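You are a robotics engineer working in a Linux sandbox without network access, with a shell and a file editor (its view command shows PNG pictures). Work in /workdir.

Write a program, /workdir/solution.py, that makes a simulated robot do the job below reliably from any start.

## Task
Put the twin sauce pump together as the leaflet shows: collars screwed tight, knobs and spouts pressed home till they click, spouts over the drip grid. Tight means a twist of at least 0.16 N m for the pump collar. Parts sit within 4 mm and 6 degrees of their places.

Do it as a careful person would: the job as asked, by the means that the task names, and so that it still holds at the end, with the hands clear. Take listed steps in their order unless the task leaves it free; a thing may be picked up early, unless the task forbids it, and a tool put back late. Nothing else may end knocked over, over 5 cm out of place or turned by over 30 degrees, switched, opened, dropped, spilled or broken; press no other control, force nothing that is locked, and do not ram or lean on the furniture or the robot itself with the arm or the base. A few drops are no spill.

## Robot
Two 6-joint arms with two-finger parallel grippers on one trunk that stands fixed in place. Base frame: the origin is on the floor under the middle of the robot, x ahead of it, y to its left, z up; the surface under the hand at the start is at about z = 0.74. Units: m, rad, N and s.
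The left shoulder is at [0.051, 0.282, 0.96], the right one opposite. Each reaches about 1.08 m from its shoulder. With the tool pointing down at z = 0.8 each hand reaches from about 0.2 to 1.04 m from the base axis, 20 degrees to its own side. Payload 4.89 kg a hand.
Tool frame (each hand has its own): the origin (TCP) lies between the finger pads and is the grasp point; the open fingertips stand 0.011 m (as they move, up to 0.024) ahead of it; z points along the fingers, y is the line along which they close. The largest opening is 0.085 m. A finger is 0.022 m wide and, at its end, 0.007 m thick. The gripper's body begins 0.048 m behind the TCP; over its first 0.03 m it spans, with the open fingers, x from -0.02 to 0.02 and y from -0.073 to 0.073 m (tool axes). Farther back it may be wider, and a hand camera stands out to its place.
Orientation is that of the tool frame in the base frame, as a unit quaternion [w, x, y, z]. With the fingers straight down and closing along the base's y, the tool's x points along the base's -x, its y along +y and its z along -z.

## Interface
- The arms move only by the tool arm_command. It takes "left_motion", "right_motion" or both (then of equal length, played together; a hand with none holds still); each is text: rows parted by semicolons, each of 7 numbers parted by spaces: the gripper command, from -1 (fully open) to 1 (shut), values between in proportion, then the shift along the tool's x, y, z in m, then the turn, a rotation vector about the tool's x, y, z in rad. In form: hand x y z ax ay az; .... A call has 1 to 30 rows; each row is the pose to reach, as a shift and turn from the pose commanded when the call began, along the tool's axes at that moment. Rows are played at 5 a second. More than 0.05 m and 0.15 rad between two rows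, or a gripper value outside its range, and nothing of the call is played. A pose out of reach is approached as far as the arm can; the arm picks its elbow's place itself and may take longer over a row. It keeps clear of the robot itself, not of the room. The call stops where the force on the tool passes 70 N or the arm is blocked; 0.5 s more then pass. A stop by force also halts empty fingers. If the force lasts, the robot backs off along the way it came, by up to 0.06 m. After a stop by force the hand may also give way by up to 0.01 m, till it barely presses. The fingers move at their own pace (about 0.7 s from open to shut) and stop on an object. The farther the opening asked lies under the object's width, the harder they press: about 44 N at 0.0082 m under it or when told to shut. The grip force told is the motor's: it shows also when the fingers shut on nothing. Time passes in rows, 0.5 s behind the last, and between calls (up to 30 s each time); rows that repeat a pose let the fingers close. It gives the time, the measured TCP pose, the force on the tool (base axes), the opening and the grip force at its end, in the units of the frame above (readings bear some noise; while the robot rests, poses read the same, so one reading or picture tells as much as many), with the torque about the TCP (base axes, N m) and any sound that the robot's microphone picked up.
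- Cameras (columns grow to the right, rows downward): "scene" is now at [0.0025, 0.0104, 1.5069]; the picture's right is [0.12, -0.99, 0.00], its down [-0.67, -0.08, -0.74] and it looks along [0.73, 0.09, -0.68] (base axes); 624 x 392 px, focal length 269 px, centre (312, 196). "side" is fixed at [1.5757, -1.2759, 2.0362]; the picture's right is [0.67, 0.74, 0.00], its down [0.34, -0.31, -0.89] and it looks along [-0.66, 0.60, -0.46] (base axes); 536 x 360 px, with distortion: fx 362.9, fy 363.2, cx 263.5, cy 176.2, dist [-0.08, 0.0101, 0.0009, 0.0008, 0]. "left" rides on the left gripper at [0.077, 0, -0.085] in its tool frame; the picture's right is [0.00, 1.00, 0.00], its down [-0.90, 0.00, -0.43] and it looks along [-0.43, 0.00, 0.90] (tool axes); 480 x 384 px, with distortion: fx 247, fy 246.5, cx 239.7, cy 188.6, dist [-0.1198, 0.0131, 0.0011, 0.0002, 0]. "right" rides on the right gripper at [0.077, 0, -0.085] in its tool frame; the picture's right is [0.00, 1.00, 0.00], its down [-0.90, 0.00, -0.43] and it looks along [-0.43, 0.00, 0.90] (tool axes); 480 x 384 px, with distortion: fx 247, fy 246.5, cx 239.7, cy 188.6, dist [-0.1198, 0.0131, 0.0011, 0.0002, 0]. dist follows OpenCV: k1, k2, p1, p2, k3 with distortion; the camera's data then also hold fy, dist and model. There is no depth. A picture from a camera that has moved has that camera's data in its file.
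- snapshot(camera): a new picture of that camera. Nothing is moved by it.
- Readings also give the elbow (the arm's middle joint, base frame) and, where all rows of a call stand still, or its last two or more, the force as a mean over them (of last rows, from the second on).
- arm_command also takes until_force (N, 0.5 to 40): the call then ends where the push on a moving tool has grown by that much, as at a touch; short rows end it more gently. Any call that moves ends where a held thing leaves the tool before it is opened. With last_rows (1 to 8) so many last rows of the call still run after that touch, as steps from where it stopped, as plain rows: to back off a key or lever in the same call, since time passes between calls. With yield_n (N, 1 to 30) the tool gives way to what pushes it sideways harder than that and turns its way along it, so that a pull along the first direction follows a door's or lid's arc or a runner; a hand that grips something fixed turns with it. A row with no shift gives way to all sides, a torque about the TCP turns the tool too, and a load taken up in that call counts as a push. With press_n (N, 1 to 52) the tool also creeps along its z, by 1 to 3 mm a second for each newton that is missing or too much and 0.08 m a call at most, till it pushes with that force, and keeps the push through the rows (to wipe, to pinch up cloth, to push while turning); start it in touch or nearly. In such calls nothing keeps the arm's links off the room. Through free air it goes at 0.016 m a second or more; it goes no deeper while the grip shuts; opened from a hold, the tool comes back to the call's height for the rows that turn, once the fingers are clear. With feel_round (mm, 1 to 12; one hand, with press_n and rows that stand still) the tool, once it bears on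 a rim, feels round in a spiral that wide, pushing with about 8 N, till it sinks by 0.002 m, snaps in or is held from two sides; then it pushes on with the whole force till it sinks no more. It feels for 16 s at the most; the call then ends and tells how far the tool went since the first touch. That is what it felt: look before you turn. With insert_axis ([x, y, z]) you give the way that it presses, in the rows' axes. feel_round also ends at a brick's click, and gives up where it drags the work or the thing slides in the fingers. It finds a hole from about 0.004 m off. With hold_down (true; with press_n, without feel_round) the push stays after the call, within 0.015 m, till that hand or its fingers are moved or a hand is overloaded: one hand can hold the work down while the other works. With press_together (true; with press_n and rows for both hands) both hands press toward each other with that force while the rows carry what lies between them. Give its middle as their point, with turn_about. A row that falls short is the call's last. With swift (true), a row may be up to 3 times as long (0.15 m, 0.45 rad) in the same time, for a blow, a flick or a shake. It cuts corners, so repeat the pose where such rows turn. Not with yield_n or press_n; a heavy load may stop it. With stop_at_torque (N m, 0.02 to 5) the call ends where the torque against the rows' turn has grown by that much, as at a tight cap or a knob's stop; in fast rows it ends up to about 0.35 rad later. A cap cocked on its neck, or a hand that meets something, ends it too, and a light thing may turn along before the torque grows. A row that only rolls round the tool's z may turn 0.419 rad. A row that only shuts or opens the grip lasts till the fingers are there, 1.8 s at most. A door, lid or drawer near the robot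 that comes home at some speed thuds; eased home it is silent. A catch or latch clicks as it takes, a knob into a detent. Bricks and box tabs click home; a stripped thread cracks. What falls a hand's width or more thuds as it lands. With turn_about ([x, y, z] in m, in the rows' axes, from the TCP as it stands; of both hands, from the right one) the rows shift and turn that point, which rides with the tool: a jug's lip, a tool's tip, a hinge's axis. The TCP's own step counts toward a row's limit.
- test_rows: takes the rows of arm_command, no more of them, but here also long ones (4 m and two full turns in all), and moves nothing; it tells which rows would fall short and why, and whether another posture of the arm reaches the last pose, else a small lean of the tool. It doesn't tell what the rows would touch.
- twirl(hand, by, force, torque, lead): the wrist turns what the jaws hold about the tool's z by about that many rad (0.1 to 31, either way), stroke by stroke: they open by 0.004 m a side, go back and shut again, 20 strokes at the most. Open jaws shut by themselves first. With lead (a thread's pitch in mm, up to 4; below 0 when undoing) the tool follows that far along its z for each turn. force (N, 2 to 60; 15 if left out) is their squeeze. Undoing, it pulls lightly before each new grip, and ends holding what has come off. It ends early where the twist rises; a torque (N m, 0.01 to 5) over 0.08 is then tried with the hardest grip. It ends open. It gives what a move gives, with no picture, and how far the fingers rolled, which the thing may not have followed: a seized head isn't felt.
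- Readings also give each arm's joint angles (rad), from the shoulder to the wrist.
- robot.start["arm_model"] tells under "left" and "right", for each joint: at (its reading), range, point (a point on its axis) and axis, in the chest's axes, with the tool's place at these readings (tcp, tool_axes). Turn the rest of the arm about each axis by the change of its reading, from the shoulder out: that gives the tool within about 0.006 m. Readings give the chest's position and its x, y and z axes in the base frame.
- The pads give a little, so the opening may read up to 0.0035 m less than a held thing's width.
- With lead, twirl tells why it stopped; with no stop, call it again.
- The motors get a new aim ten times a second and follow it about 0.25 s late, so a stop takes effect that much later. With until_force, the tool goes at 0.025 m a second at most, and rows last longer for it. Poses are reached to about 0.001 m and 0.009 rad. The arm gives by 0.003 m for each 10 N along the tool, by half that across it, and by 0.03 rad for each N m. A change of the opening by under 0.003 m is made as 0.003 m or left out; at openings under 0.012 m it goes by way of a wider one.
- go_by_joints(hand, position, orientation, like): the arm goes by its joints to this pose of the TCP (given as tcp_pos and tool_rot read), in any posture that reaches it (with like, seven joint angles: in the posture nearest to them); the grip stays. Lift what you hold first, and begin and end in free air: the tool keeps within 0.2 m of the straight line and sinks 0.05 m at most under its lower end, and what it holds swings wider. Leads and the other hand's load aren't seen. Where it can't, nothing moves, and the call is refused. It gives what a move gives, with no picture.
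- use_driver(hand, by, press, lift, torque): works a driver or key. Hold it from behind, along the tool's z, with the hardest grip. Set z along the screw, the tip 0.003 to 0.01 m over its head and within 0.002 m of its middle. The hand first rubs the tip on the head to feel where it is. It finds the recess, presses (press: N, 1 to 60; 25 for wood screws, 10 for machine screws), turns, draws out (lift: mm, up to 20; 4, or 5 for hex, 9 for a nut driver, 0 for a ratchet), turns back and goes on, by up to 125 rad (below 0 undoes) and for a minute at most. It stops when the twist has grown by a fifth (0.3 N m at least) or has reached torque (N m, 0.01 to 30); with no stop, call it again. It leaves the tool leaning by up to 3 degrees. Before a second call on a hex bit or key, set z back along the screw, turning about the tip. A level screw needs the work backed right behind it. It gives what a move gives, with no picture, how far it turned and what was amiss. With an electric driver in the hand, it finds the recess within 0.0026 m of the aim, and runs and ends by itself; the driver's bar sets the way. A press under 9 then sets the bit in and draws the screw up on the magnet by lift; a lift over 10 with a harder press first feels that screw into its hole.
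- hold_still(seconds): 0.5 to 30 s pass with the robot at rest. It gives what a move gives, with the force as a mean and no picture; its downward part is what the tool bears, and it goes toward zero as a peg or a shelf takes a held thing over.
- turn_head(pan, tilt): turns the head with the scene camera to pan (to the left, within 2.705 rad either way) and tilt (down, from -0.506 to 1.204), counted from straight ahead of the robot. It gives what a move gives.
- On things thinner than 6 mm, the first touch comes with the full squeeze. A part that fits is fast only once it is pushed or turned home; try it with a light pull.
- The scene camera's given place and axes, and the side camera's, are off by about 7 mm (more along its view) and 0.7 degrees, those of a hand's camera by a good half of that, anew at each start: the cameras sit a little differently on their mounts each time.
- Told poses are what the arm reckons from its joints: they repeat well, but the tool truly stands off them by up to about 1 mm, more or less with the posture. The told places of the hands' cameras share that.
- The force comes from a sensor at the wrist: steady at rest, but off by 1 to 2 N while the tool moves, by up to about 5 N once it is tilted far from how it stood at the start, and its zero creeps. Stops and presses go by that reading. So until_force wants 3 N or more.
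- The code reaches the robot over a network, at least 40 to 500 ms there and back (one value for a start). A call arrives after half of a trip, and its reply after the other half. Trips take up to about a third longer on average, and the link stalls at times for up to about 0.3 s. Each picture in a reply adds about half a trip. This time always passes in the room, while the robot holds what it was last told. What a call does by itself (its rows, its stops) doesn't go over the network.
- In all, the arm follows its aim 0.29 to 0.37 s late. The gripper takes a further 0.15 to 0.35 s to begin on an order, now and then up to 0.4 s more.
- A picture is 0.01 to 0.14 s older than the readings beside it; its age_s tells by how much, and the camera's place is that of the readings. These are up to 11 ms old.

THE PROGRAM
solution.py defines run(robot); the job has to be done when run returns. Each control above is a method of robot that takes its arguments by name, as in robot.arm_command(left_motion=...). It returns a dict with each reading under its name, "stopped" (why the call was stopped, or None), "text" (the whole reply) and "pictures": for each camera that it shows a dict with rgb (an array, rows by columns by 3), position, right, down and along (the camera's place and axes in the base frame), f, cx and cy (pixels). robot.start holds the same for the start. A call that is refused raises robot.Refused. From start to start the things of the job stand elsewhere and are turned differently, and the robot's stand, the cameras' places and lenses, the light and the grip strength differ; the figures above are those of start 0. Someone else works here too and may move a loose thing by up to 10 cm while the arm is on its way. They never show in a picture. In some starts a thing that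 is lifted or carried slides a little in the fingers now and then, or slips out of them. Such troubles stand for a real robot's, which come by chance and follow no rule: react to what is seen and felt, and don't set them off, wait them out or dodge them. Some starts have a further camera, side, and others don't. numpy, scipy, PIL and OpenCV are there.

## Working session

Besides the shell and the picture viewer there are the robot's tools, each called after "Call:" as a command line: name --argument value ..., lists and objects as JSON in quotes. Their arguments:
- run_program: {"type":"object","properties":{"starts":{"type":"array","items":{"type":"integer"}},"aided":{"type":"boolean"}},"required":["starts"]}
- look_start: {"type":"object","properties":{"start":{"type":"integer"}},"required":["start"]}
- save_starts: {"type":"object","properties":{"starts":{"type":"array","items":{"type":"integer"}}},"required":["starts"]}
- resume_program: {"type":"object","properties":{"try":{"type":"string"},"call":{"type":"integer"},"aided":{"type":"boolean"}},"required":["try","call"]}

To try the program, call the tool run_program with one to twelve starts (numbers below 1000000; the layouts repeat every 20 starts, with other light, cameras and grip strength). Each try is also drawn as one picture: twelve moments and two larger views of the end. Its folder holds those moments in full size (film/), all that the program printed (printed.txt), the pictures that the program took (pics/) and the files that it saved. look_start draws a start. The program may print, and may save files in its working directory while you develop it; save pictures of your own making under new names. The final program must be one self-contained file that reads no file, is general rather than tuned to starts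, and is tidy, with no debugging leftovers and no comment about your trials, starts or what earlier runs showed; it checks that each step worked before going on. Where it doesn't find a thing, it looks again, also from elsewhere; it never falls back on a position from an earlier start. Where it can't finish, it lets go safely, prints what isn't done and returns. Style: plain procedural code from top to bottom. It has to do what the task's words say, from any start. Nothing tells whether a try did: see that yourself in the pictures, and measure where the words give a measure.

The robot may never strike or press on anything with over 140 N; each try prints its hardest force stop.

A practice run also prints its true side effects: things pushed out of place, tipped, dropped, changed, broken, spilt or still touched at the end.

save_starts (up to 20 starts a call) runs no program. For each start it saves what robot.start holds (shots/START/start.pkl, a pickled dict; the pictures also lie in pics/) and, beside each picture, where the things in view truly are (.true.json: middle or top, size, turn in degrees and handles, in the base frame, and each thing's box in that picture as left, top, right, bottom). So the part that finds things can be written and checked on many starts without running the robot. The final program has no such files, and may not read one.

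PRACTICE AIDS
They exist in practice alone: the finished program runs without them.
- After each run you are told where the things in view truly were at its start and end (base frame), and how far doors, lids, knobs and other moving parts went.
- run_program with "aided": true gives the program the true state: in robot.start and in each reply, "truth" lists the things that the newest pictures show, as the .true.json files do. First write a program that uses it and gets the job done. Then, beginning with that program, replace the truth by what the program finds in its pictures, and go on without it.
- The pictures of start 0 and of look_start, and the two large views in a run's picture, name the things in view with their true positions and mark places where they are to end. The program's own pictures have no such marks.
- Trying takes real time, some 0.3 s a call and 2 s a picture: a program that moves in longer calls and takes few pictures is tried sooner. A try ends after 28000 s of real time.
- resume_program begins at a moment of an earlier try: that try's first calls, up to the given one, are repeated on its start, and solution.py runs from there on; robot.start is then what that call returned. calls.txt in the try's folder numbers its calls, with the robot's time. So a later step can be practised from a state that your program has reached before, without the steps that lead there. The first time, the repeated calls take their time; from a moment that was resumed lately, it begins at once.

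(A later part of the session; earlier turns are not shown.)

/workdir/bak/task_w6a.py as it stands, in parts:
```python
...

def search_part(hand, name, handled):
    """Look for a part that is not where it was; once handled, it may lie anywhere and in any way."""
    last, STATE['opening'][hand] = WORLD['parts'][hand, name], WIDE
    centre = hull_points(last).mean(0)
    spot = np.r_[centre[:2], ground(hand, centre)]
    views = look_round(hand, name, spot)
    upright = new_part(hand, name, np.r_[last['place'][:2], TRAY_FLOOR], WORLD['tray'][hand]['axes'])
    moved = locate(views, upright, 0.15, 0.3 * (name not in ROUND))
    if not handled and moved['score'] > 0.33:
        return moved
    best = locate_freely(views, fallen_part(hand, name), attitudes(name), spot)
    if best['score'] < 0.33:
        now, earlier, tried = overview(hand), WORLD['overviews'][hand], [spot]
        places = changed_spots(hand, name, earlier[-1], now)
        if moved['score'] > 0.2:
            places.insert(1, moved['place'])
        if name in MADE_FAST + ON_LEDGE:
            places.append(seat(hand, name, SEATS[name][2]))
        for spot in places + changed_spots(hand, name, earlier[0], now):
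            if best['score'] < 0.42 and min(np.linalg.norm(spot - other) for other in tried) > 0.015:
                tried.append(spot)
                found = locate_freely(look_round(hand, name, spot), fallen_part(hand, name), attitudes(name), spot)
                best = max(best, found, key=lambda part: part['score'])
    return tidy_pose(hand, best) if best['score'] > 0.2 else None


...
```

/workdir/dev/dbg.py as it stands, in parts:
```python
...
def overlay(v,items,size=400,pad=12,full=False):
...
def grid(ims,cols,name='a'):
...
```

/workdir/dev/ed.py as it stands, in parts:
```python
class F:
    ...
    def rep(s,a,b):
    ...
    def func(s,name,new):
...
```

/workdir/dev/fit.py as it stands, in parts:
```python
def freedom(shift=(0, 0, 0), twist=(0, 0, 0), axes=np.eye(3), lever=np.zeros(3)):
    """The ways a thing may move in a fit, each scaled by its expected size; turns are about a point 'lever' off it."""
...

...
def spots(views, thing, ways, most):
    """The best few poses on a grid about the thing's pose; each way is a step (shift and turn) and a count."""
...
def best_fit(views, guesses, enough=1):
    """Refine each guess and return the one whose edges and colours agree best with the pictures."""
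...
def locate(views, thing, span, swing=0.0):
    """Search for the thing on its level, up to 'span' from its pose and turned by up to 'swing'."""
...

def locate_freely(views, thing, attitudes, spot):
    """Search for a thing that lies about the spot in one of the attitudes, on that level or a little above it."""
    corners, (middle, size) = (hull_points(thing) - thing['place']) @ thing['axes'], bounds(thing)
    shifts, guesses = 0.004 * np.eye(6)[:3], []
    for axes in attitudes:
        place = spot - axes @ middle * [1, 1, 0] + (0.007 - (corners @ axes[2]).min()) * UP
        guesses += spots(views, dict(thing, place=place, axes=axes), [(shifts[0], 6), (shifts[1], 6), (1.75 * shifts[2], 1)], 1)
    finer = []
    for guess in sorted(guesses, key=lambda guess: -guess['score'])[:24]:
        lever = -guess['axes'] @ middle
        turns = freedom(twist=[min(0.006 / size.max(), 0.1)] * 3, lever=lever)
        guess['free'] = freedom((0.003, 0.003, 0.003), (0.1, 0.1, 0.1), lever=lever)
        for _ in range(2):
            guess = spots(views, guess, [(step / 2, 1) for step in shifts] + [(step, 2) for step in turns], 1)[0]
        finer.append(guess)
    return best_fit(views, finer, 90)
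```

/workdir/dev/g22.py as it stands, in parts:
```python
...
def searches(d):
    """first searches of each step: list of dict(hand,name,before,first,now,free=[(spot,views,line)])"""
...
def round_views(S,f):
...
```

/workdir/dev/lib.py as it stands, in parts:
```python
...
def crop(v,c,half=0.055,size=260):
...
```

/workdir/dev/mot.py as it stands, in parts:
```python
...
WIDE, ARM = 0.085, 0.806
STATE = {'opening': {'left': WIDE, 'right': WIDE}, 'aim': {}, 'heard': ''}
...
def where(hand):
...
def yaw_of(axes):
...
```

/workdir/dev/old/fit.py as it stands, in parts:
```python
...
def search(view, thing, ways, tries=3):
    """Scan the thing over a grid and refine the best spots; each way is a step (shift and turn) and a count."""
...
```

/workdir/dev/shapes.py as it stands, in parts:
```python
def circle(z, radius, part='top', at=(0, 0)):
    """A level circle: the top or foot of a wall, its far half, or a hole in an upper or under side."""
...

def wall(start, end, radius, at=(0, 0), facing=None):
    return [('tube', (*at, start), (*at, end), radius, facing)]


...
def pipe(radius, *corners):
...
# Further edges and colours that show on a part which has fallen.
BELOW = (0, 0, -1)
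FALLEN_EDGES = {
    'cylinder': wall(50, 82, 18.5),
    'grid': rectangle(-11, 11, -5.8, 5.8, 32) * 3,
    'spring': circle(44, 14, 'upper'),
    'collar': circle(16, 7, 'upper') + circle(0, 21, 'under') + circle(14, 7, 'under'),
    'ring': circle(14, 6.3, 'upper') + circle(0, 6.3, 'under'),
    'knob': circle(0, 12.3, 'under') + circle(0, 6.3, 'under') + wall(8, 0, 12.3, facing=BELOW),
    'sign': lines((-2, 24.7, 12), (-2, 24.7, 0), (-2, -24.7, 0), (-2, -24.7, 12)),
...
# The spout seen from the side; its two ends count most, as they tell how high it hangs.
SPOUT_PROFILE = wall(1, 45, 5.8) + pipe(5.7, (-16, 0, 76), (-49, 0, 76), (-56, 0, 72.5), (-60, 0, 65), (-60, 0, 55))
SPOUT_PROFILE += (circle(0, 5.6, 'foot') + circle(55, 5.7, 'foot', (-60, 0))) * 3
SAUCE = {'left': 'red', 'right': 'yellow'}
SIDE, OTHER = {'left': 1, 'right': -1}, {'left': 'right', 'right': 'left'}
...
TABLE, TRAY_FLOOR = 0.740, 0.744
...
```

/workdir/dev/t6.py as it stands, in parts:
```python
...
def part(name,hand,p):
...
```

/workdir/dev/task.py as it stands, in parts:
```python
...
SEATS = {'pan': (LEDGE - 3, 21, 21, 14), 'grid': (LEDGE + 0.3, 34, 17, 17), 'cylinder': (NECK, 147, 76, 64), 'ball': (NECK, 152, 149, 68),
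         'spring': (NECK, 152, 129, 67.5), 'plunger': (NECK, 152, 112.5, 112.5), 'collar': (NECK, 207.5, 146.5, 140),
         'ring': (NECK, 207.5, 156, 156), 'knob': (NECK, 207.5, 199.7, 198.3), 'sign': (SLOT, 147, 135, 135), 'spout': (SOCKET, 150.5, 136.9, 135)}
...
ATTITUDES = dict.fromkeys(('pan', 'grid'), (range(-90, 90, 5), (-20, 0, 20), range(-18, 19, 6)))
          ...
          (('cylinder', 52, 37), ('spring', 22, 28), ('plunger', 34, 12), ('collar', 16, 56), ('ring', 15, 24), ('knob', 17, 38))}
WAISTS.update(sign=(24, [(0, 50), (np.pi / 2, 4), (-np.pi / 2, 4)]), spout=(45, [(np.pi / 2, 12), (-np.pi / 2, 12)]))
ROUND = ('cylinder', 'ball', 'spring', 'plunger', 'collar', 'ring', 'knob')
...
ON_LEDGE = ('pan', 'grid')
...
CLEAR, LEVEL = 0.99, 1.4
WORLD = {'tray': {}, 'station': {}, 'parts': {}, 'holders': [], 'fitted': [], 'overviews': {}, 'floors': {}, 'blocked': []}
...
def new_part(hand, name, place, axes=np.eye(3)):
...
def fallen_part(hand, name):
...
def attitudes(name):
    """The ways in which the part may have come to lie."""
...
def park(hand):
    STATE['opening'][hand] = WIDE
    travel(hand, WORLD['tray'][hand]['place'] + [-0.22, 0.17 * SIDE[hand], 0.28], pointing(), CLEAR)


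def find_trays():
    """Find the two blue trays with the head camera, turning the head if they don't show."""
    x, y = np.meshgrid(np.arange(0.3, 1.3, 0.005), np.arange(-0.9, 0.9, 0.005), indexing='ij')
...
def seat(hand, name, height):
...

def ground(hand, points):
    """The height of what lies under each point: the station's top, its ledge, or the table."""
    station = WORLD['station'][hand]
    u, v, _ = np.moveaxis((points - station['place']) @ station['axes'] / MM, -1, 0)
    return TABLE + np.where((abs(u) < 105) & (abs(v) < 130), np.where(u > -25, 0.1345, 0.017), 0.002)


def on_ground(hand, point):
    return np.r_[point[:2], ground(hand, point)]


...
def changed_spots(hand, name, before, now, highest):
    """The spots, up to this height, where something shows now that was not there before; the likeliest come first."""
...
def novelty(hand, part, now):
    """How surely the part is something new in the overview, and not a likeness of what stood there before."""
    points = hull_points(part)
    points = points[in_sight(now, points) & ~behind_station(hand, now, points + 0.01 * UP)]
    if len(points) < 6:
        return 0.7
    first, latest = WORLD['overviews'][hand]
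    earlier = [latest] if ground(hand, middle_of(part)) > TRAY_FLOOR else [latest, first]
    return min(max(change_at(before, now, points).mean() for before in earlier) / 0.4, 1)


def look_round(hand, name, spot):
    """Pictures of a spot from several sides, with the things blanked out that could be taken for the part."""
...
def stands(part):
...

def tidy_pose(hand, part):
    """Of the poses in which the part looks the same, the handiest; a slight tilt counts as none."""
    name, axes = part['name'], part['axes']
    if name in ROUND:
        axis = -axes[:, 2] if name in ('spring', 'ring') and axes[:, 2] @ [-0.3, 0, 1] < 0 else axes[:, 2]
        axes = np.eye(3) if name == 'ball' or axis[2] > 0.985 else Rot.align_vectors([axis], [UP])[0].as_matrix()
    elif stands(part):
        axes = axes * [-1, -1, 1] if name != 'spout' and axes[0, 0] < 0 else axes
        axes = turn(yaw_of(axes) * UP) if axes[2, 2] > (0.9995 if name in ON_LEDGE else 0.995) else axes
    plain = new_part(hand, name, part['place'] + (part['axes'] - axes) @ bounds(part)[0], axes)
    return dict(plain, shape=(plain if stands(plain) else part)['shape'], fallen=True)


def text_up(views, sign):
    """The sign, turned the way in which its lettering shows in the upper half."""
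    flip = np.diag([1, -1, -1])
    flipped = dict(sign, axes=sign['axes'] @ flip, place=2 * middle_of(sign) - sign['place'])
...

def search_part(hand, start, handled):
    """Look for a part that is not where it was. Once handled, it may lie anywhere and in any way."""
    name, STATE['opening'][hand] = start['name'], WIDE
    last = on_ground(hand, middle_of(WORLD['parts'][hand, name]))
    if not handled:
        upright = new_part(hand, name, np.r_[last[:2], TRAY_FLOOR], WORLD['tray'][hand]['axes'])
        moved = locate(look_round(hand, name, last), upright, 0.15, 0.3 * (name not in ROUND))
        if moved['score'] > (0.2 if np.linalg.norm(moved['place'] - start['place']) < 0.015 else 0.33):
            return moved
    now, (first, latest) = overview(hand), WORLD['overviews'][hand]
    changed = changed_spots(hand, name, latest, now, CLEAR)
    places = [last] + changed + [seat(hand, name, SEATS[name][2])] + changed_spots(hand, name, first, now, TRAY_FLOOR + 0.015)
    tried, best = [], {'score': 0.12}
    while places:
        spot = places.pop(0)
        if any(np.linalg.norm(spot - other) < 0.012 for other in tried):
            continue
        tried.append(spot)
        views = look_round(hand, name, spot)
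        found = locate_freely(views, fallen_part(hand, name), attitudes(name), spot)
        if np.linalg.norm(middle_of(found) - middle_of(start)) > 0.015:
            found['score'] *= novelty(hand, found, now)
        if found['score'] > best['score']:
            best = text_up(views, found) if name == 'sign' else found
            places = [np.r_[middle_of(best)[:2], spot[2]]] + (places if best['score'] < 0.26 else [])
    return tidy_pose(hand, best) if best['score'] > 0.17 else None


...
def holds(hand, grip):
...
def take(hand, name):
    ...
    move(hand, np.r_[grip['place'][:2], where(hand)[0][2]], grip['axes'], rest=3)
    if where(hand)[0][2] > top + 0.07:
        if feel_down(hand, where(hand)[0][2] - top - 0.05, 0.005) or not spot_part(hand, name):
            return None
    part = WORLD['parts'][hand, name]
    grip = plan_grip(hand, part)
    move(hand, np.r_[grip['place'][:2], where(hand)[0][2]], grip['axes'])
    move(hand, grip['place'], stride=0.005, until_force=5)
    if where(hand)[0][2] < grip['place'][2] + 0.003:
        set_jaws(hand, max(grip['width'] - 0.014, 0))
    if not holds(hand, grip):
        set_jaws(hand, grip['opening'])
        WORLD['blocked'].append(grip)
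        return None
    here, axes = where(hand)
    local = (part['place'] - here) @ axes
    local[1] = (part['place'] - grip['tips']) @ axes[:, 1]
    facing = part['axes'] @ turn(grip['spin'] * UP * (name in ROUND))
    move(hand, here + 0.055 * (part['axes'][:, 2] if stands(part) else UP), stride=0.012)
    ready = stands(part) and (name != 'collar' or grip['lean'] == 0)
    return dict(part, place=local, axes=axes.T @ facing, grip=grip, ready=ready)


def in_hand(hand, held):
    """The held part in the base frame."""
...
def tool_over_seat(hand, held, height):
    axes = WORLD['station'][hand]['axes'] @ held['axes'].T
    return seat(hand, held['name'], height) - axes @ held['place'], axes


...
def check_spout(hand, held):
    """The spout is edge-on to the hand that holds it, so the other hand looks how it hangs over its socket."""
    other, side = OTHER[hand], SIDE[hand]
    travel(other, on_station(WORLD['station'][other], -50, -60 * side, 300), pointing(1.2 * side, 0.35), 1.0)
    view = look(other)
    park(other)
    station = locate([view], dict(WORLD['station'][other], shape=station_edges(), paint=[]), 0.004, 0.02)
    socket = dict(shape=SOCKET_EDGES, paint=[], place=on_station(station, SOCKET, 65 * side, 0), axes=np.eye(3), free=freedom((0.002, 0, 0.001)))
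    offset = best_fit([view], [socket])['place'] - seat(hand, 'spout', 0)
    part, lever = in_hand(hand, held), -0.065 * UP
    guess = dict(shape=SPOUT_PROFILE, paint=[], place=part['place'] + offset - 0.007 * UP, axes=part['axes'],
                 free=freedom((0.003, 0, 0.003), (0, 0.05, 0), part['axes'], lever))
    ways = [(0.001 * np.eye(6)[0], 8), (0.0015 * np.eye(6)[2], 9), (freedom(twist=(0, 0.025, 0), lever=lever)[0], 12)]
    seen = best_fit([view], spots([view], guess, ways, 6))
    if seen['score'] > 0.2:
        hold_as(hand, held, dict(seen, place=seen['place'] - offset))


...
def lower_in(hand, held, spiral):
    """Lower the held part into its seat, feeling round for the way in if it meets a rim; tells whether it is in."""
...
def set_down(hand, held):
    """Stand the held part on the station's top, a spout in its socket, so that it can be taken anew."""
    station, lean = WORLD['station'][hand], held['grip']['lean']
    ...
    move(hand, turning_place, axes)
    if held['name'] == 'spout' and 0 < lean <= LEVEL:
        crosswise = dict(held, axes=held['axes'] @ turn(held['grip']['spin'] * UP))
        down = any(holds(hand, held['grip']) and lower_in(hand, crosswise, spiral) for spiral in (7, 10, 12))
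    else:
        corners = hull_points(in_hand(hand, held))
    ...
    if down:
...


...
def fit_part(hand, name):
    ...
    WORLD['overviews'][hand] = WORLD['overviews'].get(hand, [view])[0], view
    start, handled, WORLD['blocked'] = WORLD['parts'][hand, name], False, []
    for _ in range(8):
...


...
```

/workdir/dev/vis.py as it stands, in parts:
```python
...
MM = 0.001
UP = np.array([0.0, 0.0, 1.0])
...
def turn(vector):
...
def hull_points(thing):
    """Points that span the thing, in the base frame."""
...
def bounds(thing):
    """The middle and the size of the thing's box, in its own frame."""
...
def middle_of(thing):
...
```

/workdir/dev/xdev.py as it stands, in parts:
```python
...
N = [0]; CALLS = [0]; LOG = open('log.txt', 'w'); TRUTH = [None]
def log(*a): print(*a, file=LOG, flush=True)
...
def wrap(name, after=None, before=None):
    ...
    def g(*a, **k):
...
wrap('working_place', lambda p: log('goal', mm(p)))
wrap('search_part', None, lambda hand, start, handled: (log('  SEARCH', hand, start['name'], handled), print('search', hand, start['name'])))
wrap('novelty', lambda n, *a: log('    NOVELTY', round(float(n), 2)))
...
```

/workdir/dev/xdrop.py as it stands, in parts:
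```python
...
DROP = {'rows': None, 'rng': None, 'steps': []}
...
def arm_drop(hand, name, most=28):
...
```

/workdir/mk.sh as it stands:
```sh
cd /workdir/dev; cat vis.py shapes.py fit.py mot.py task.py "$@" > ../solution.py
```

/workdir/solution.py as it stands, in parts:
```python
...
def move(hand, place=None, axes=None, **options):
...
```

```bash
cd /workdir/dev; echo == 3 left sign; sh lq.sh 030_start3 "left sign" 200 | grep -v "NOVELTY\|CHANGED\|_fp3\|out = \|raise" | cut -c1-130 | head -24;  echo == 3 left spout; sh lq.sh 030_start3 "left spout" 200 | grep -v "NOVELTY\|CHANGED\|_fp3\|out = \|raise" | cut -c1-130 | head -24; echo == 5 right sign; sh lq.sh 030_start5 "right sign" 200 | grep -v "NOVELTY\|CHANGED" | cut -c1-130 | head -26; sed -n '/STEP right knob/,/STEP left sign/p' ../runs/030_start7/log.txt | grep -n "look v\|FREE\|SETDOWN" | sed -n '9,22p' | cut -c1-60
```

```text
== 3 left sign
 DROPPED at [839.9 119.4 956.1]
 locate sign 0.003 [837.1 109.2 874.2] [ 0. 0. -3.5] s 0.00 m 0.24 n 62 | true [0.739, 0.381, 0.748] yaw -123.0 tilt 95
 SEATED left sign False
 SEARCH left sign True
 FREE [750.2 269.3 742. ] 4 mid [754. 274.3 758. ] tilt 71 s 0.12 n 356 | true [0.739, 0.381, 0.748] yaw -123.0 tilt 95
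 FREE [740.1 378.6 742. ] 4 mid [739.5 379.9 747.4] tilt 93 s 0.49 n 356 | true [0.739, 0.381, 0.748] yaw -123.0 tilt 95
 locate sign 0.008 [759.4 367.8 748.4] [-111.3 30.2 104.1] s 0.53 m 0.53 n 89 | true [0.739, 0.381, 0.748] yaw -123.0 tilt 95
 locate sign 0.008 [759.5 367.5 748.4] [-111.1 30.4 104. ] s 0.44 m 0.44 n 89 | true [0.739, 0.381, 0.748] yaw -123.0 tilt 95
 plan [739.7 380.7 746.4] yaw 2.56 lean 1.4 slant 0.23 merit 6.9
 take [23.1 0. 25.1] o 0.05 [-17.3 1.2 145.5]
 SETDOWN 1.4
 907 left uf5 [728.1 49.2 898.9] F [-3.2, 1.4, -1.0] o 0.05 g 46.7 STOP 
 SEARCH left sign True
 FREE [748.6 47.9 874.5] 4 mid [727.4 48.2 875.9] tilt 91 s 0.54 n 356 | true [0.727, 0.048, 0.877] yaw 89.0 tilt 90
 FREE [727.4 48.1 874.5] 4 mid [727.3 48.4 875.9] tilt 90 s 0.52 n 356 | true [0.727, 0.048, 0.877] yaw 89.0 tilt 90
 held = take(hand, name)
 grip = plan_grip(hand, WORLD['parts'][hand, name])
<run_path>.Stuck: the left sign lies where the hand cannot take it
FAILED the left sign lies where the hand cannot take it
== 3 left spout
 DROPPED at [906.6 270.6 967.3]
 SEARCH left spout True
 FREE [889.9 270.3 742. ] 4 mid [875.5 300.8 752.5] tilt 90 s 0.33 n 559 | true [0.876, 0.303, 0.75] yaw 160.0 tilt 90
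 FREE [878.4 308.1 742. ] 4 mid [876.8 304.8 748. ] tilt 79 s 0.27 n 532 | true [0.876, 0.303, 0.75] yaw 160.0 tilt 90
 locate spout 0.008 [925.9 317.3 751.9] [-78.9 -52.3 53.7] s 0.34 m 0.34 n 132 | true [0.876, 0.303, 0.75] yaw 160.0 tilt 90
 locate spout 0.008 [925.4 317.3 752. ] [-79. -52.2 53.6] s 0.27 m 0.27 n 133 | true [0.876, 0.303, 0.75] yaw 160.0 tilt 90
 plan [883.4 334.1 745.8] yaw -0.38 lean -1.6 slant 0.03 merit -5.7
 take [-45.5 0.3 16.5] o 0.0121 [ -0.7 1.8 -22. ]
 SETDOWN -1.6
 1150 left uf5 [723.5 49.5 903.3] F [0.6, 0.9, 2.0] o 0.0121 g 46.7 STOP 
 SEARCH left spout True
 FREE [748.7 48.8 874.5] 4 mid [754.2 47.2 889.2] tilt 89 s 0.32 n 570 | true [0.753, 0.046, 0.893] yaw 164.0 tilt 90
 locate spout 0.008 [738.4 94.2 878.9] [ 36.8 119.1 -127.5] s 0.39 m 0.39 n 158 | true [0.753, 0.046, 0.893] yaw 164.0 tilt 90
 plan [726.2 51. 879.6] yaw -1.84 lean 1.4 slant 0.35 merit 4.6
 1171 left uf5 [717.4 49.6 905.4] F [-0.4, 1.1, 1.2] o 0.0304 g 0.1 STOP 
 take [44. -0.3 34.1] o 0.0121 [ 20.4 -11. -103. ]
 SETDOWN 1.4
 1182 left uf5 [710.2 116.1 941.8] F [-3.0, 1.5, 0.0] o 0.0121 g 46.6 STOP 
 foot [ -7.8 64.7 153.7]
 1183 left {'press_n': 8, , 'feel_round': 7} [703.2 118.5 925.6] F [-4.1, 2.3, -0.3] o 0.0121 g 47.1 STOP 
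 foot [-14.7 66.7 137.6]
 SEARCH left spout True
 FREE [731.6 146.6 874.5] 4 mid [757. 141.5 877.6] tilt 78 s 0.19 n 535 | true [0.644, 0.175, 0.752] yaw -59.0 tilt 56
 FREE [657.1 171.8 757. ] 4 mid [677.6 159.9 771.5] tilt 94 s 0.25 n 581 | true [0.644, 0.175, 0.752] yaw -59.0 tilt 56
== 5 right sign
 DROPPED at [ 824.2 -342.1 956.2]
 SEARCH right sign True
 FREE [ 750. -340.4 742. ] 4 mid [ 748.9 -336.7 760.2] tilt 83 s 0.15 n 356 | true [0.831, -0.343, 0.746] yaw -92.0 tilt 90
 FREE [ 829.5 -341.6 742. ] 4 mid [ 831.6 -343.8 745.7] tilt 88 s 0.68 n 346 | true [0.831, -0.343, 0.746] yaw -92.0 tilt 90
 locate sign 0.008 [ 810.5 -343.4 745. ] [ 1.1 88.1 -1.3] s 0.55 m 0.55 n 89 | true [0.831, -0.343, 0.746] yaw -92.0 tilt 90
 locate sign 0.008 [ 809.4 -342.9 745.3] [ 1.4 88.1 -1.6] s 0.56 m 0.56 n 89 | true [0.831, -0.343, 0.746] yaw -92.0 tilt 90
 plan [ 833.5 -343.7 744.4] yaw -0.03 lean 1.6 slant 0.06 merit -2.7
 take [24.1 -0. 19.8] o 0.05 [-0.1 -3.6 -1.9]
 SETDOWN 1.6
 980 right uf5 [728.6 48.8 901.3] F [0.6, 1.7, 2.6] o 0.05 g 36.7 STOP 
 SEARCH right sign True
 FREE [748.2 48.1 874.5] 4 mid [766.6 47. 876.8] tilt 90 s 0.60 n 321 | true [0.766, 0.047, 0.877] yaw -92.0 tilt 90
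 FREE [766.6 47. 874.5] 4 mid [766.9 46.8 877. ] tilt 87 s 0.60 n 322 | true [0.766, 0.047, 0.877] yaw -92.0 tilt 90
 locate sign 0.008 [746.2 47.7 876. ] [ 1.6 87. -1.6] s 0.50 m 0.50 n 89 | true [0.766, 0.047, 0.877] yaw -92.0 tilt 90
 locate sign 0.008 [745.9 47.9 876.1] [ 1.8 87. -1.9] s 0.42 m 0.42 n 89 | true [0.766, 0.047, 0.877] yaw -92.0 tilt 90
 plan [769.8 46.9 877.3] yaw -0.04 lean 1.7 slant 0.18 merit -13.8
 1011 right uf5 [766.2 46.8 928.2] F [-0.4, 2.1, 0.9] o 0.0684 g 0.2 STOP 
 take None
 SEARCH right sign True
 FREE [766.8 47.1 874.5] 4 mid [766.6 47. 876.6] tilt 90 s 0.60 n 322 | true [0.766, 0.047, 0.877] yaw -92.0 tilt 90
 locate sign 0.008 [745.8 47.7 876.6] [ 1.7 90. -1.6] s 0.56 m 0.56 n 89 | true [0.766, 0.047, 0.877] yaw -92.0 tilt 90
 plan [769.6 46.8 875.5] yaw -0.04 lean 1.4 slant 0.17 merit -16.7
 1030 right uf5 [763.5 45.6 936.3] F [-0.3, 1.2, 0.3] o 0.0684 g 0.0 STOP 
 take None
 SEARCH right sign True
 FREE [766.8 46.9 874.5] 4 mid [766.7 46.9 876.5] tilt 90 s 0.60 n 322 | true [0.766, 0.047, 0.877] yaw -92.0 tilt 90
22:    FREE knob spot [ 809.4 -342.2  742. ] 4 mid [ 805.  -
24:   look v140 right call 732
28:   look v141 right call 735
33:  SETDOWN 3.1
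36:   look v142 right call 751
40:   look v143 right call 753
41:   look v144 right call 755
42:   look v145 right call 757
43:   look v146 right call 759
44:    FREE knob spot [748.4  53.6 874.5] 4 mid [733.2  51.9
46:   look v147 right call 761
47:   look v148 right call 763
48:   look v149 right call 765
49:   look v150 right call 767
```

```bash
cd /workdir/runs; for d in 02[2-6]_* 030_*; do [ -f $d/log.txt ] && awk -v d=$d '/^STEP/{s=$2" "$3; on=0} /SETDOWN/{if (s ~ /spout/) {on=1; print d, s, $0}} on && /foot|feel_round/{print "     ", substr($0,1,330)} on && /FREE/{print "     ", $0; on=0}' $d/log.txt; done | sed -e "s/'insert_axis': \[[^]]*\]//" -e 's/ z \[.*//' | tr -s ' ' | cut -c1-260
```

```text
026_start0 right spout SETDOWN 1.4
 foot [ -7.8 -64.8 148.5]
 916 right {'press_n': 8, , 'feel_round': 7} [716.9 -15.7 922. ] F [1.2, 3.0, 7.3] o 0.012 g 43.5 ['the right tool went since the first touch: [0.0036, 0.0007, -0.0012]']
 foot [ -3.5 -64.9 134.9]
 FREE spout spot [735.5 5. 874.5] 4 mid [729.7 16.1 908.6] tilt 3 s 0.30 n 526 
026_start5 left spout SETDOWN -1.3
 FREE spout spot [750.6 41.9 874.5] 4 mid [747. 55.8 879.5] tilt 90 s 0.33 n 570 | true [0.745, 0.055, 0.881] yaw 175.0 tilt 90
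030_start2 left spout SETDOWN 1.0
 foot [ -8.3 65.3 139. ]
 FREE spout spot [730.9 140.7 874.5] 4 mid [709.8 139.1 913.3] tilt 5 s 0.37 n 467 | true [0.71, 0.138, 0.916] yaw -141.0 tilt 8
030_start3 left spout SETDOWN -1.6
 FREE spout spot [748.7 48.8 874.5] 4 mid [754.2 47.2 889.2] tilt 89 s 0.32 n 570 | true [0.753, 0.046, 0.893] yaw 164.0 tilt 90
030_start3 left spout SETDOWN 1.4
 foot [ -7.8 64.7 153.7]
 1183 left {'press_n': 8, , 'feel_round': 7} [703.2 118.5 925.6] F [-4.1, 2.3, -0.3] o 0.0121 g 47.1 stopped in row 6 (left hand): it sank and bears again, or is held from two sides; the commanded pose is now th ['the left tool went since the firs
 foot [-14.7 66.7 137.6]
 FREE spout spot [731.6 146.6 874.5] 4 mid [757. 141.5 877.6] tilt 78 s 0.19 n 535 | true [0.644, 0.175, 0.752] yaw -59.0 tilt 56
```

```bash
cd /workdir/dev; cat > g32.py <<'E'
exec(open('lib.py').read())
d='/workdir/runs/030_start7'
ims=[crop(lv(n,d),np.array([0.733,0.052,0.89]),0.05,300) for n in (143,144,145,146)]
ims+=[crop(lv(n,d),np.array([0.805,-0.351,0.755]),0.05,300) for n in (136,137,138,139)]
grid(ims,4)
E
python g32.py
```

```text
(no output)
```

View /workdir/pics/a.png

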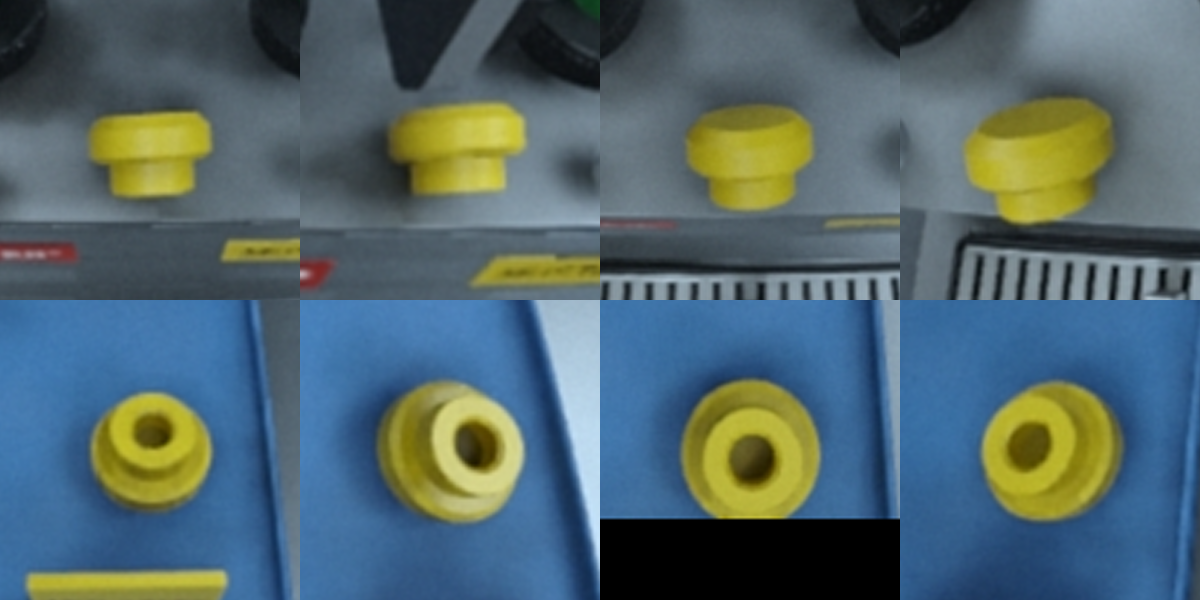

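```bash
cd /workdir/dev; cp task.py ../bak/task_w7b.py; python - <<'E'
from ed import F
t=F('task.py')
t.func('ground','''
def ground(hand, points):
    """The height of what lies under each point: the table, a tray, the station's plate or its top."""
    station, height = WORLD['station'][hand], TABLE
    levels = [(tray, -160, 160, 135, 4) for tray in WORLD['tray'].values()] + [(station, -105, 105, 130, 13), (station, -25, 105, 130, 134.5)]
    for thing, front, back, half_width, top in levels:
        u, v, _ = np.moveaxis((points - thing['place']) @ thing['axes'] / MM, -1, 0)
        height = np.where((u > front) & (u < back) & (abs(v) < half_width), TABLE + top * MM, height)
    return height
''')
t.rep("ground(hand, middle_of(part)) > TRAY_FLOOR else","ground(hand, middle_of(part)) > TRAY_FLOOR + 0.005 else")
t.func('tidy_pose','''
def tidy_pose(hand, part):
    """Of the poses in which the part looks the same, the handiest; a slight tilt counts as none."""
    name, axes = part['name'], part['axes']
    if name in ROUND:
        axis = -axes[:, 2] if name in ('spring', 'ring') and axes[:, 2] @ [-0.3, 0, 1] < 0 else axes[:, 2]
        axes = np.eye(3) if name == 'ball' or axis[2] > 0.985 else Rot.align_vectors([axis], [UP])[0].as_matrix()
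    elif stands(part):
        axes = axes * [-1, -1, 1] if name != 'spout' and axes[0, 0] < 0 else axes
        axes = turn(yaw_of(axes) * UP) if axes[2, 2] > (0.9995 if name in ON_LEDGE else 0.995) else axes
    tidy = dict(new_part(hand, name, part['place'] + (part['axes'] - axes) @ bounds(part)[0], axes), fallen=True)
    if not stands(tidy):
        points = hull_points(part)
        tidy.update(shape=part['shape'], place=tidy['place'] + max(ground(hand, points).min() - points[:, 2].min(), 0) * UP)
    return tidy
''')
t.rep("def search_part(hand, start, handled):","def search_part(hand, name, handled):")
t.rep("""    name, STATE['opening'][hand] = start['name'], WIDE
    last = on_ground(hand, middle_of(WORLD['parts'][hand, name]))
    if not handled:
        upright = new_part(hand, name, np.r_[last[:2], TRAY_FLOOR], WORLD['tray'][hand]['axes'])
        moved = locate(look_round(hand, name, last), upright, 0.15, 0.3 * (name not in ROUND))
        if moved['score'] > (0.2 if np.linalg.norm(moved['place'] - start['place']) < 0.015 else 0.33):""",
"""    STATE['opening'][hand] = WIDE
    last = middle_of(WORLD['parts'][hand, name])
    if not handled:
        upright = new_part(hand, name, np.r_[last[:2], TRAY_FLOOR], WORLD['tray'][hand]['axes'])
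        moved = locate(look_round(hand, name, on_ground(hand, last)), upright, 0.15, 0.3 * (name not in ROUND))
        if moved['score'] > (0.2 if np.linalg.norm(middle_of(moved) - last) < 0.015 else 0.33):""")
t.rep("""    changed = changed_spots(hand, name, latest, now, CLEAR)
    places = [last] + changed + [seat(hand, name, SEATS[name][2])] + changed_spots(hand, name, first, now, TRAY_FLOOR + 0.015)
""","""    places = [on_ground(hand, last)] + changed_spots(hand, name, latest, now, CLEAR)
    places += [seat(hand, name, SEATS[name][2])] + changed_spots(hand, name, first, now, TRAY_FLOOR + 0.015)
""")
t.rep("np.linalg.norm(middle_of(found) - middle_of(start)) > 0.015","np.linalg.norm(middle_of(found) - last) > 0.015")
t.rep("    start, handled, WORLD['blocked'] = WORLD['parts'][hand, name], False, []","    handled, WORLD['blocked'] = False, []")
t.rep("search_part(hand, start, handled)\n","search_part(hand, name, handled)\n")
t.rep("[(0, 50), (np.pi / 2, 4)","[(0, 50), (np.pi, 50), (np.pi / 2, 4)")
t.rep("grip['place'][2] + 0.003:","grip['place'][2] + (0.003 if stands(part) else 0.35 * grip['width']):")
x=F('xdev.py')
x.rep("lambda hand, start, handled: (log('  SEARCH', hand, start['name'], handled), print('search', hand, start['name']))","lambda hand, name, handled: (log('  SEARCH', hand, name, handled), print('search', hand, name))")
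E
cat > g33.py <<'E'
__name__='x'
exec(open('g22.py').read())
old=FALLEN_EDGES['knob']
new=circle(0, 12.3, 'foot') + circle(0, 6.3, 'under') + wall(0, 8, 12.3)
for d in sorted(glob.glob('/workdir/runs/030_*')+glob.glob('/workdir/runs/026_*')):
    for S in searches(d):
        if S['name']!='knob' or S['count']>4: continue
        f=max(S['free'],key=lambda f:float(re.search(r' s (\S+)',f['line']).group(1)),default=None)
        if f is None: continue
        vs=round_views(S,f); out=[]
        for e in (old,new):
            FALLEN_EDGES['knob']=e
            t=locate_freely(vs,fallen_part(S['hand'],'knob'),attitudes('knob'),f['spot'])
            out.append(f"{np.round(middle_of(t)/MM)} tilt {np.degrees(np.arccos(t['axes'][2,2])):.0f} s {t['score']:.2f}")
        print(d[-10:],S['hand'],S['count'],' | '.join(out),flush=True)
E
python g33.py
```

```text
026_start3 right 1 [ 786. -305.  764.] tilt 18 s 0.37 | [ 786. -305.  760.] tilt 17 s 0.34
026_start3 right 2 [ 788. -303.  763.] tilt 1 s 0.55 | [ 788. -303.  757.] tilt 0 s 0.50
026_start4 right 1 [ 807. -340.  763.] tilt 1 s 0.55 | [ 807. -340.  757.] tilt 1 s 0.49
030_start3 right 1 [ 884. -350.  750.] tilt 177 s 0.53 | [ 884. -350.  756.] tilt 178 s 0.54
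030_start3 right 2 [ 884. -350.  751.] tilt 177 s 0.55 | [ 884. -350.  756.] tilt 177 s 0.57
030_start3 right 3 [ 884. -350.  751.] tilt 178 s 0.53 | [ 884. -350.  756.] tilt 178 s 0.54
030_start3 right 4 [ 884. -350.  750.] tilt 178 s 0.53 | [ 884. -351.  756.] tilt 178 s 0.54
030_start4 right 1 [ 808. -341.  763.] tilt 1 s 0.54 | [ 808. -341.  757.] tilt 0 s 0.48
030_start7 right 1 [ 805. -351.  751.] tilt 179 s 0.54 | [ 805. -351.  756.] tilt 179 s 0.54
030_start7 right 2 [732.  52. 892.] tilt 34 s 0.23 | [731.  52. 895.] tilt 63 s 0.41
030_start7 right 3 [ 871. -289.  759.] tilt 31 s 0.21 | [ 870. -291.  764.] tilt 30 s 0.21
030_start7 right 4 [ 872. -289.  762.] tilt 33 s 0.22 | [ 872. -289.  758.] tilt 36 s 0.23
```

```bash
cd /workdir/dev; python - <<'E'
from ed import F
t=F('shapes.py')
t.rep("circle(0, 12.3, 'under') + circle(0, 6.3, 'under') + wall(8, 0, 12.3, facing=BELOW)","circle(0, 12.3, 'foot') + circle(0, 6.3, 'under') + wall(0, 8, 12.3)")
t.rep("BELOW = (0, 0, -1)\n","")
t.rep("""def wall(start, end, radius, at=(0, 0), facing=None):
    return [('tube', (*at, start), (*at, end), radius, facing)]""","""def wall(start, end, radius, at=(0, 0)):
    return pipe(radius, (*at, start), (*at, end))""")
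E
cat > g34.py <<'E'
__name__='x'
exec(open('g22.py').read())
S=[S for S in searches('/workdir/runs/030_start7') if S['name']=='knob' and S['count']==3][0]
f=max(S['free'],key=lambda f:float(re.search(r' s (\S+)',f['line']).group(1)))
vs=round_views(S,f); t=locate_freely(vs,fallen_part(S['hand'],'knob'),attitudes('knob'),f['spot'])
print(f['spot'],middle_of(t),t['score'])
grid([overlay(v,[t],300,25) for v in vs],4)
E
python g34.py
```

```text
[ 0.8762 -0.2963  0.742 ] [ 0.87019399 -0.29124609  0.76360012] 0.2107060211292124
```

View /workdir/pics/a.png

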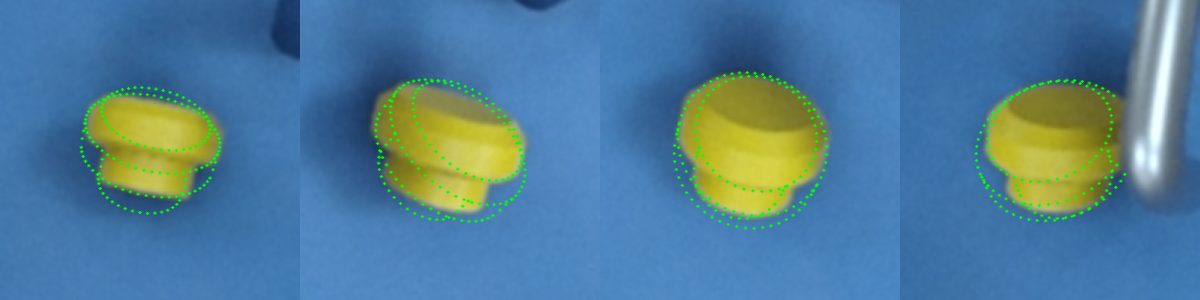

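```bash
cd /workdir/dev; cat >> g34.py <<'E'
for pitches in ((45,),(60,),(75,),(0,60,90,120,150,180)):
    ATTITUDES['knob']=(range(0,360,15),pitches,[0])
    t=locate_freely(vs,fallen_part(S['hand'],'knob'),attitudes('knob'),f['spot'])
    print(pitches,np.round(middle_of(t)/MM),np.round(t['axes'][:,2],2),round(t['score'],2),round(t['match'],2))
    if pitches==(60,): grid([overlay(v,[t],300,25) for v in vs],4)
E
python g34.py
```

```text
[ 0.8762 -0.2963  0.742 ] [ 0.87019399 -0.29124609  0.76360012] 0.2107060211292124
(45,) [ 871. -292.  764.] [ 0.87 -0.19  0.45] 0.44 0.44
(60,) [ 871. -292.  764.] [ 0.87 -0.19  0.45] 0.44 0.44
(75,) [ 871. -292.  764.] [ 0.87 -0.19  0.45] 0.44 0.44
(0, 60, 90, 120, 150, 180) [ 871. -292.  764.] [ 0.87 -0.19  0.45] 0.44 0.44
```

```bash
cd /workdir/dev; cat > g35.py <<'E'
__name__='x'
exec(open('g22.py').read())
def both(views, thing, attitudes, spot):
    corners, (middle, size) = (hull_points(thing) - thing['place']) @ thing['axes'], bounds(thing)
    shifts, guesses = 0.004 * np.eye(6)[:3], []
    for axes in attitudes:
        place = spot - axes @ middle * [1, 1, 0] + (0.007 - (corners @ axes[2]).min()) * UP
        guesses += spots(views, dict(thing, place=place, axes=axes), [(shifts[0], 6), (shifts[1], 6), (1.75 * shifts[2], 1)], 1)
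    guesses.sort(key=lambda guess: -guess['score'])
    rank=[sum(np.allclose(g['axes'][2],h['axes'][2]) for h in guesses[:k]) for k,g in enumerate(guesses[:200])]
    sets=[[k for k in range(len(rank)) if rank[k]<m][:24] for m in (99,5,3)]
    res={}
    for k in set(sum(sets,[])):
        guess=guesses[k]; lever = -guess['axes'] @ middle
        turns = freedom(twist=[min(0.006 / size.max(), 0.1)] * 3, lever=lever)
        guess['free'] = freedom((0.003, 0.003, 0.003), (0.1, 0.1, 0.1), lever=lever)
        for _ in range(2):
            guess = spots(views, guess, [(step / 2, 1) for step in shifts] + [(step, 2) for step in turns], 1)[0]
        res[k]=best_fit(views,[guess],90)
    return [max((res[k] for k in s),key=lambda g:g['score']) for s in sets]
cs=[]
for d in sorted(glob.glob('/workdir/runs/030_*')+glob.glob('/workdir/runs/026_*')):
    for S in searches(d):
        if S['count']>3 or S['name']=='ball': continue
        for f in S['free']:
            m=re.search(r'true \[(.*?)\] yaw \S+ tilt (\d+)',f['line'])
            if m and np.linalg.norm((np.array(m.group(1).split(','),float)-f['spot'])[:2])<0.025 and np.array(m.group(1).split(','),float)[2]-f['spot'][2]<0.06 or (S['name']=='knob' and float(re.search(r' s (\S+)',f['line']).group(1))>0.2):
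                cs.append((S,f,m.group(2) if m and S['name']!='knob' else '?')); break
for S,f,tt in cs[int(sys.argv[1])::2]:
    r=both(round_views(S,f),fallen_part(S['hand'],S['name']),attitudes(S['name']),f['spot'])
    if max(t['score'] for t in r)-min(t['score'] for t in r)>0.015:
        print(S['d'][-10:],S['name'],S['count'],'true',tt,' | '.join(f"{np.degrees(np.arccos(np.clip(t['axes'][2,2],-1,1))):.0f} s {t['score']:.2f}" for t in r),flush=True)
print('done',len(cs))
E
export OMP_NUM_THREADS=1 OPENBLAS_NUM_THREADS=1; python g35.py 0 > o0.txt 2>&1 & python g35.py 1 > o1.txt 2>&1; wait; cat o0.txt o1.txt
```

```text
Still running in the background as job /tmp/bash_jobs.1000/413a07e6120e (pid 10304).
```

```bash
cd /workdir/dev; cat o0.txt o1.txt
```

```text
030_start6 spring 1 true 90 90 s 0.30 | 90 s 0.30 | 93 s 0.28
030_start7 knob 3 true ? 30 s 0.21 | 63 s 0.44 | 63 s 0.44
done 82
030_start6 spring 2 true 90 90 s 0.30 | 90 s 0.30 | 89 s 0.28
030_start7 knob 2 true ? 63 s 0.41 | 63 s 0.41 | 110 s 0.21
done 82
```

```bash
cd /workdir/dev; python - <<'E'
from ed import F
v=F('vis.py') if 'def locate_freely' in open('vis.py').read() else F('fit.py')
print(v.n)
v.rep("""    finer = []
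    for guess in sorted(guesses, key=lambda guess: -guess['score'])[:24]:
        lever""","""    guesses.sort(key=lambda guess: -guess['score'])
    finer = []
    for k, guess in enumerate(guesses):
        if len(finer) == 24 or sum(np.allclose(guess['axes'][2], other['axes'][2]) for other in guesses[:k]) >= 5:
            continue
        lever""")
t=F('task.py')
t.rep("""    facing = part['axes'] @ turn(grip['spin'] * UP * (name in ROUND))
""","")
t.rep("axes=axes.T @ facing, grip=grip","axes=axes.T @ part['axes'], grip=grip")
t.rep("    axes = WORLD['station'][hand]['axes'] @ held['axes'].T\n","    axes = WORLD['station'][hand]['axes'] @ turn(-held['grip']['spin'] * UP) @ held['axes'].T\n")
t.rep("""        crosswise = dict(held, axes=held['axes'] @ turn(held['grip']['spin'] * UP))
        down = any(holds(hand, held['grip']) and lower_in(hand, crosswise, spiral) for spiral in (7, 10, 12))
""","""        move(hand, *tool_over_seat(hand, held, SEATS['spout'][1] + 25))
        check_spout(hand, held)
        down = any(holds(hand, held['grip']) and lower_in(hand, held, spiral) for spiral in (5, 8, 12))
""")
t.rep("guess = dict(shape=SPOUT_PROFILE, paint=[]","guess = dict(shape=SPOUT_RISER + SPOUT_ARCH * held['ready'], paint=[]")
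t.rep("free=freedom((0.003, 0, 0.003), (0, 0.05, 0), part['axes'], lever))","free=freedom((0.003, 0, 0.003), (0, 0.05, 0), lever=lever))")
t.rep("    ready = stands(part) and (name != 'collar' or grip['lean'] == 0)","    ready = bool(stands(part) and (name != 'collar' or grip['lean'] == 0))")
s=F('shapes.py')
s.rep("""SPOUT_PROFILE = wall(1, 45, 5.8) + pipe(5.7, (-16, 0, 76), (-49, 0, 76), (-56, 0, 72.5), (-60, 0, 65), (-60, 0, 55))
SPOUT_PROFILE += (circle(0, 5.6, 'foot') + circle(55, 5.7, 'foot', (-60, 0))) * 3
""","""SPOUT_RISER = wall(1, 45, 5.8) + circle(0, 5.6, 'foot') * 3
SPOUT_ARCH = pipe(5.7, (-16, 0, 76), (-49, 0, 76), (-56, 0, 72.5), (-60, 0, 65), (-60, 0, 55)) + circle(55, 5.7, 'foot', (-60, 0)) * 3
""")
E
cat > xdrop2.py <<'E'

# ---- dev: repeated drops of chosen parts
NDROP = 0
LEFT = {}
_si = set_in
_take2 = take
def take(hand, name):
    if name in PICK and stands(WORLD['parts'][hand, name]) and LEFT.setdefault((hand, name), PICK[name]) > 0 and DROP['rows'] is None:
        LEFT[hand, name] -= 1
        if (hand, name) not in DROP['steps']: DROP['steps'].append((hand, name))
        arm_drop(hand, name, 26); print('.', end='')
    return _take2(hand, name)
_cs = check_spout
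def check_spout(hand, held):
    pickle.dump(dict(held=held, pose=in_hand(hand, held), hand=hand), open(f'cs_{N[0] + 1:03d}.pk', 'wb'))
    _cs(hand, held)
PICK = {'spout': 2, 'plunger': 1}
wrap('search_part', None, lambda *a: None)
_print = print
def print(*a, **k):
    if a and a[0] == 'search': return _print('s', end='')
    _print(*a, **k)
E
cd ..; sh mk.sh xdev.py xdrop.py xdrop2.py; python -m py_compile solution.py; grep -n "^def locate_freely" -A22 solution.py
```

```text
fit.py
420:def locate_freely(views, thing, attitudes, spot):
421-    """Search for a thing that lies about the spot in one of the attitudes, on that level or a little above it."""
422-    corners, (middle, size) = (hull_points(thing) - thing['place']) @ thing['axes'], bounds(thing)
423-    shifts, guesses = 0.004 * np.eye(6)[:3], []
424-    for axes in attitudes:
425-        place = spot - axes @ middle * [1, 1, 0] + (0.007 - (corners @ axes[2]).min()) * UP
426-        guesses += spots(views, dict(thing, place=place, axes=axes), [(shifts[0], 6), (shifts[1], 6), (1.75 * shifts[2], 1)], 1)
427-    guesses.sort(key=lambda guess: -guess['score'])
428-    finer = []
429-    for k, guess in enumerate(guesses):
430-        if len(finer) == 24 or sum(np.allclose(guess['axes'][2], other['axes'][2]) for other in guesses[:k]) >= 5:
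431-            continue
432-        lever = -guess['axes'] @ middle
433-        turns = freedom(twist=[min(0.006 / size.max(), 0.1)] * 3, lever=lever)
434-        guess['free'] = freedom((0.003, 0.003, 0.003), (0.1, 0.1, 0.1), lever=lever)
435-        for _ in range(2):
436-            guess = spots(views, guess, [(step / 2, 1) for step in shifts] + [(step, 2) for step in turns], 1)[0]
437-        finer.append(guess)
438-    return best_fit(views, finer, 90)
439-
440-
441-DOWN = np.diag([-1.0, 1.0, -1.0])
442-WIDE, ARM = 0.085, 0.806
```

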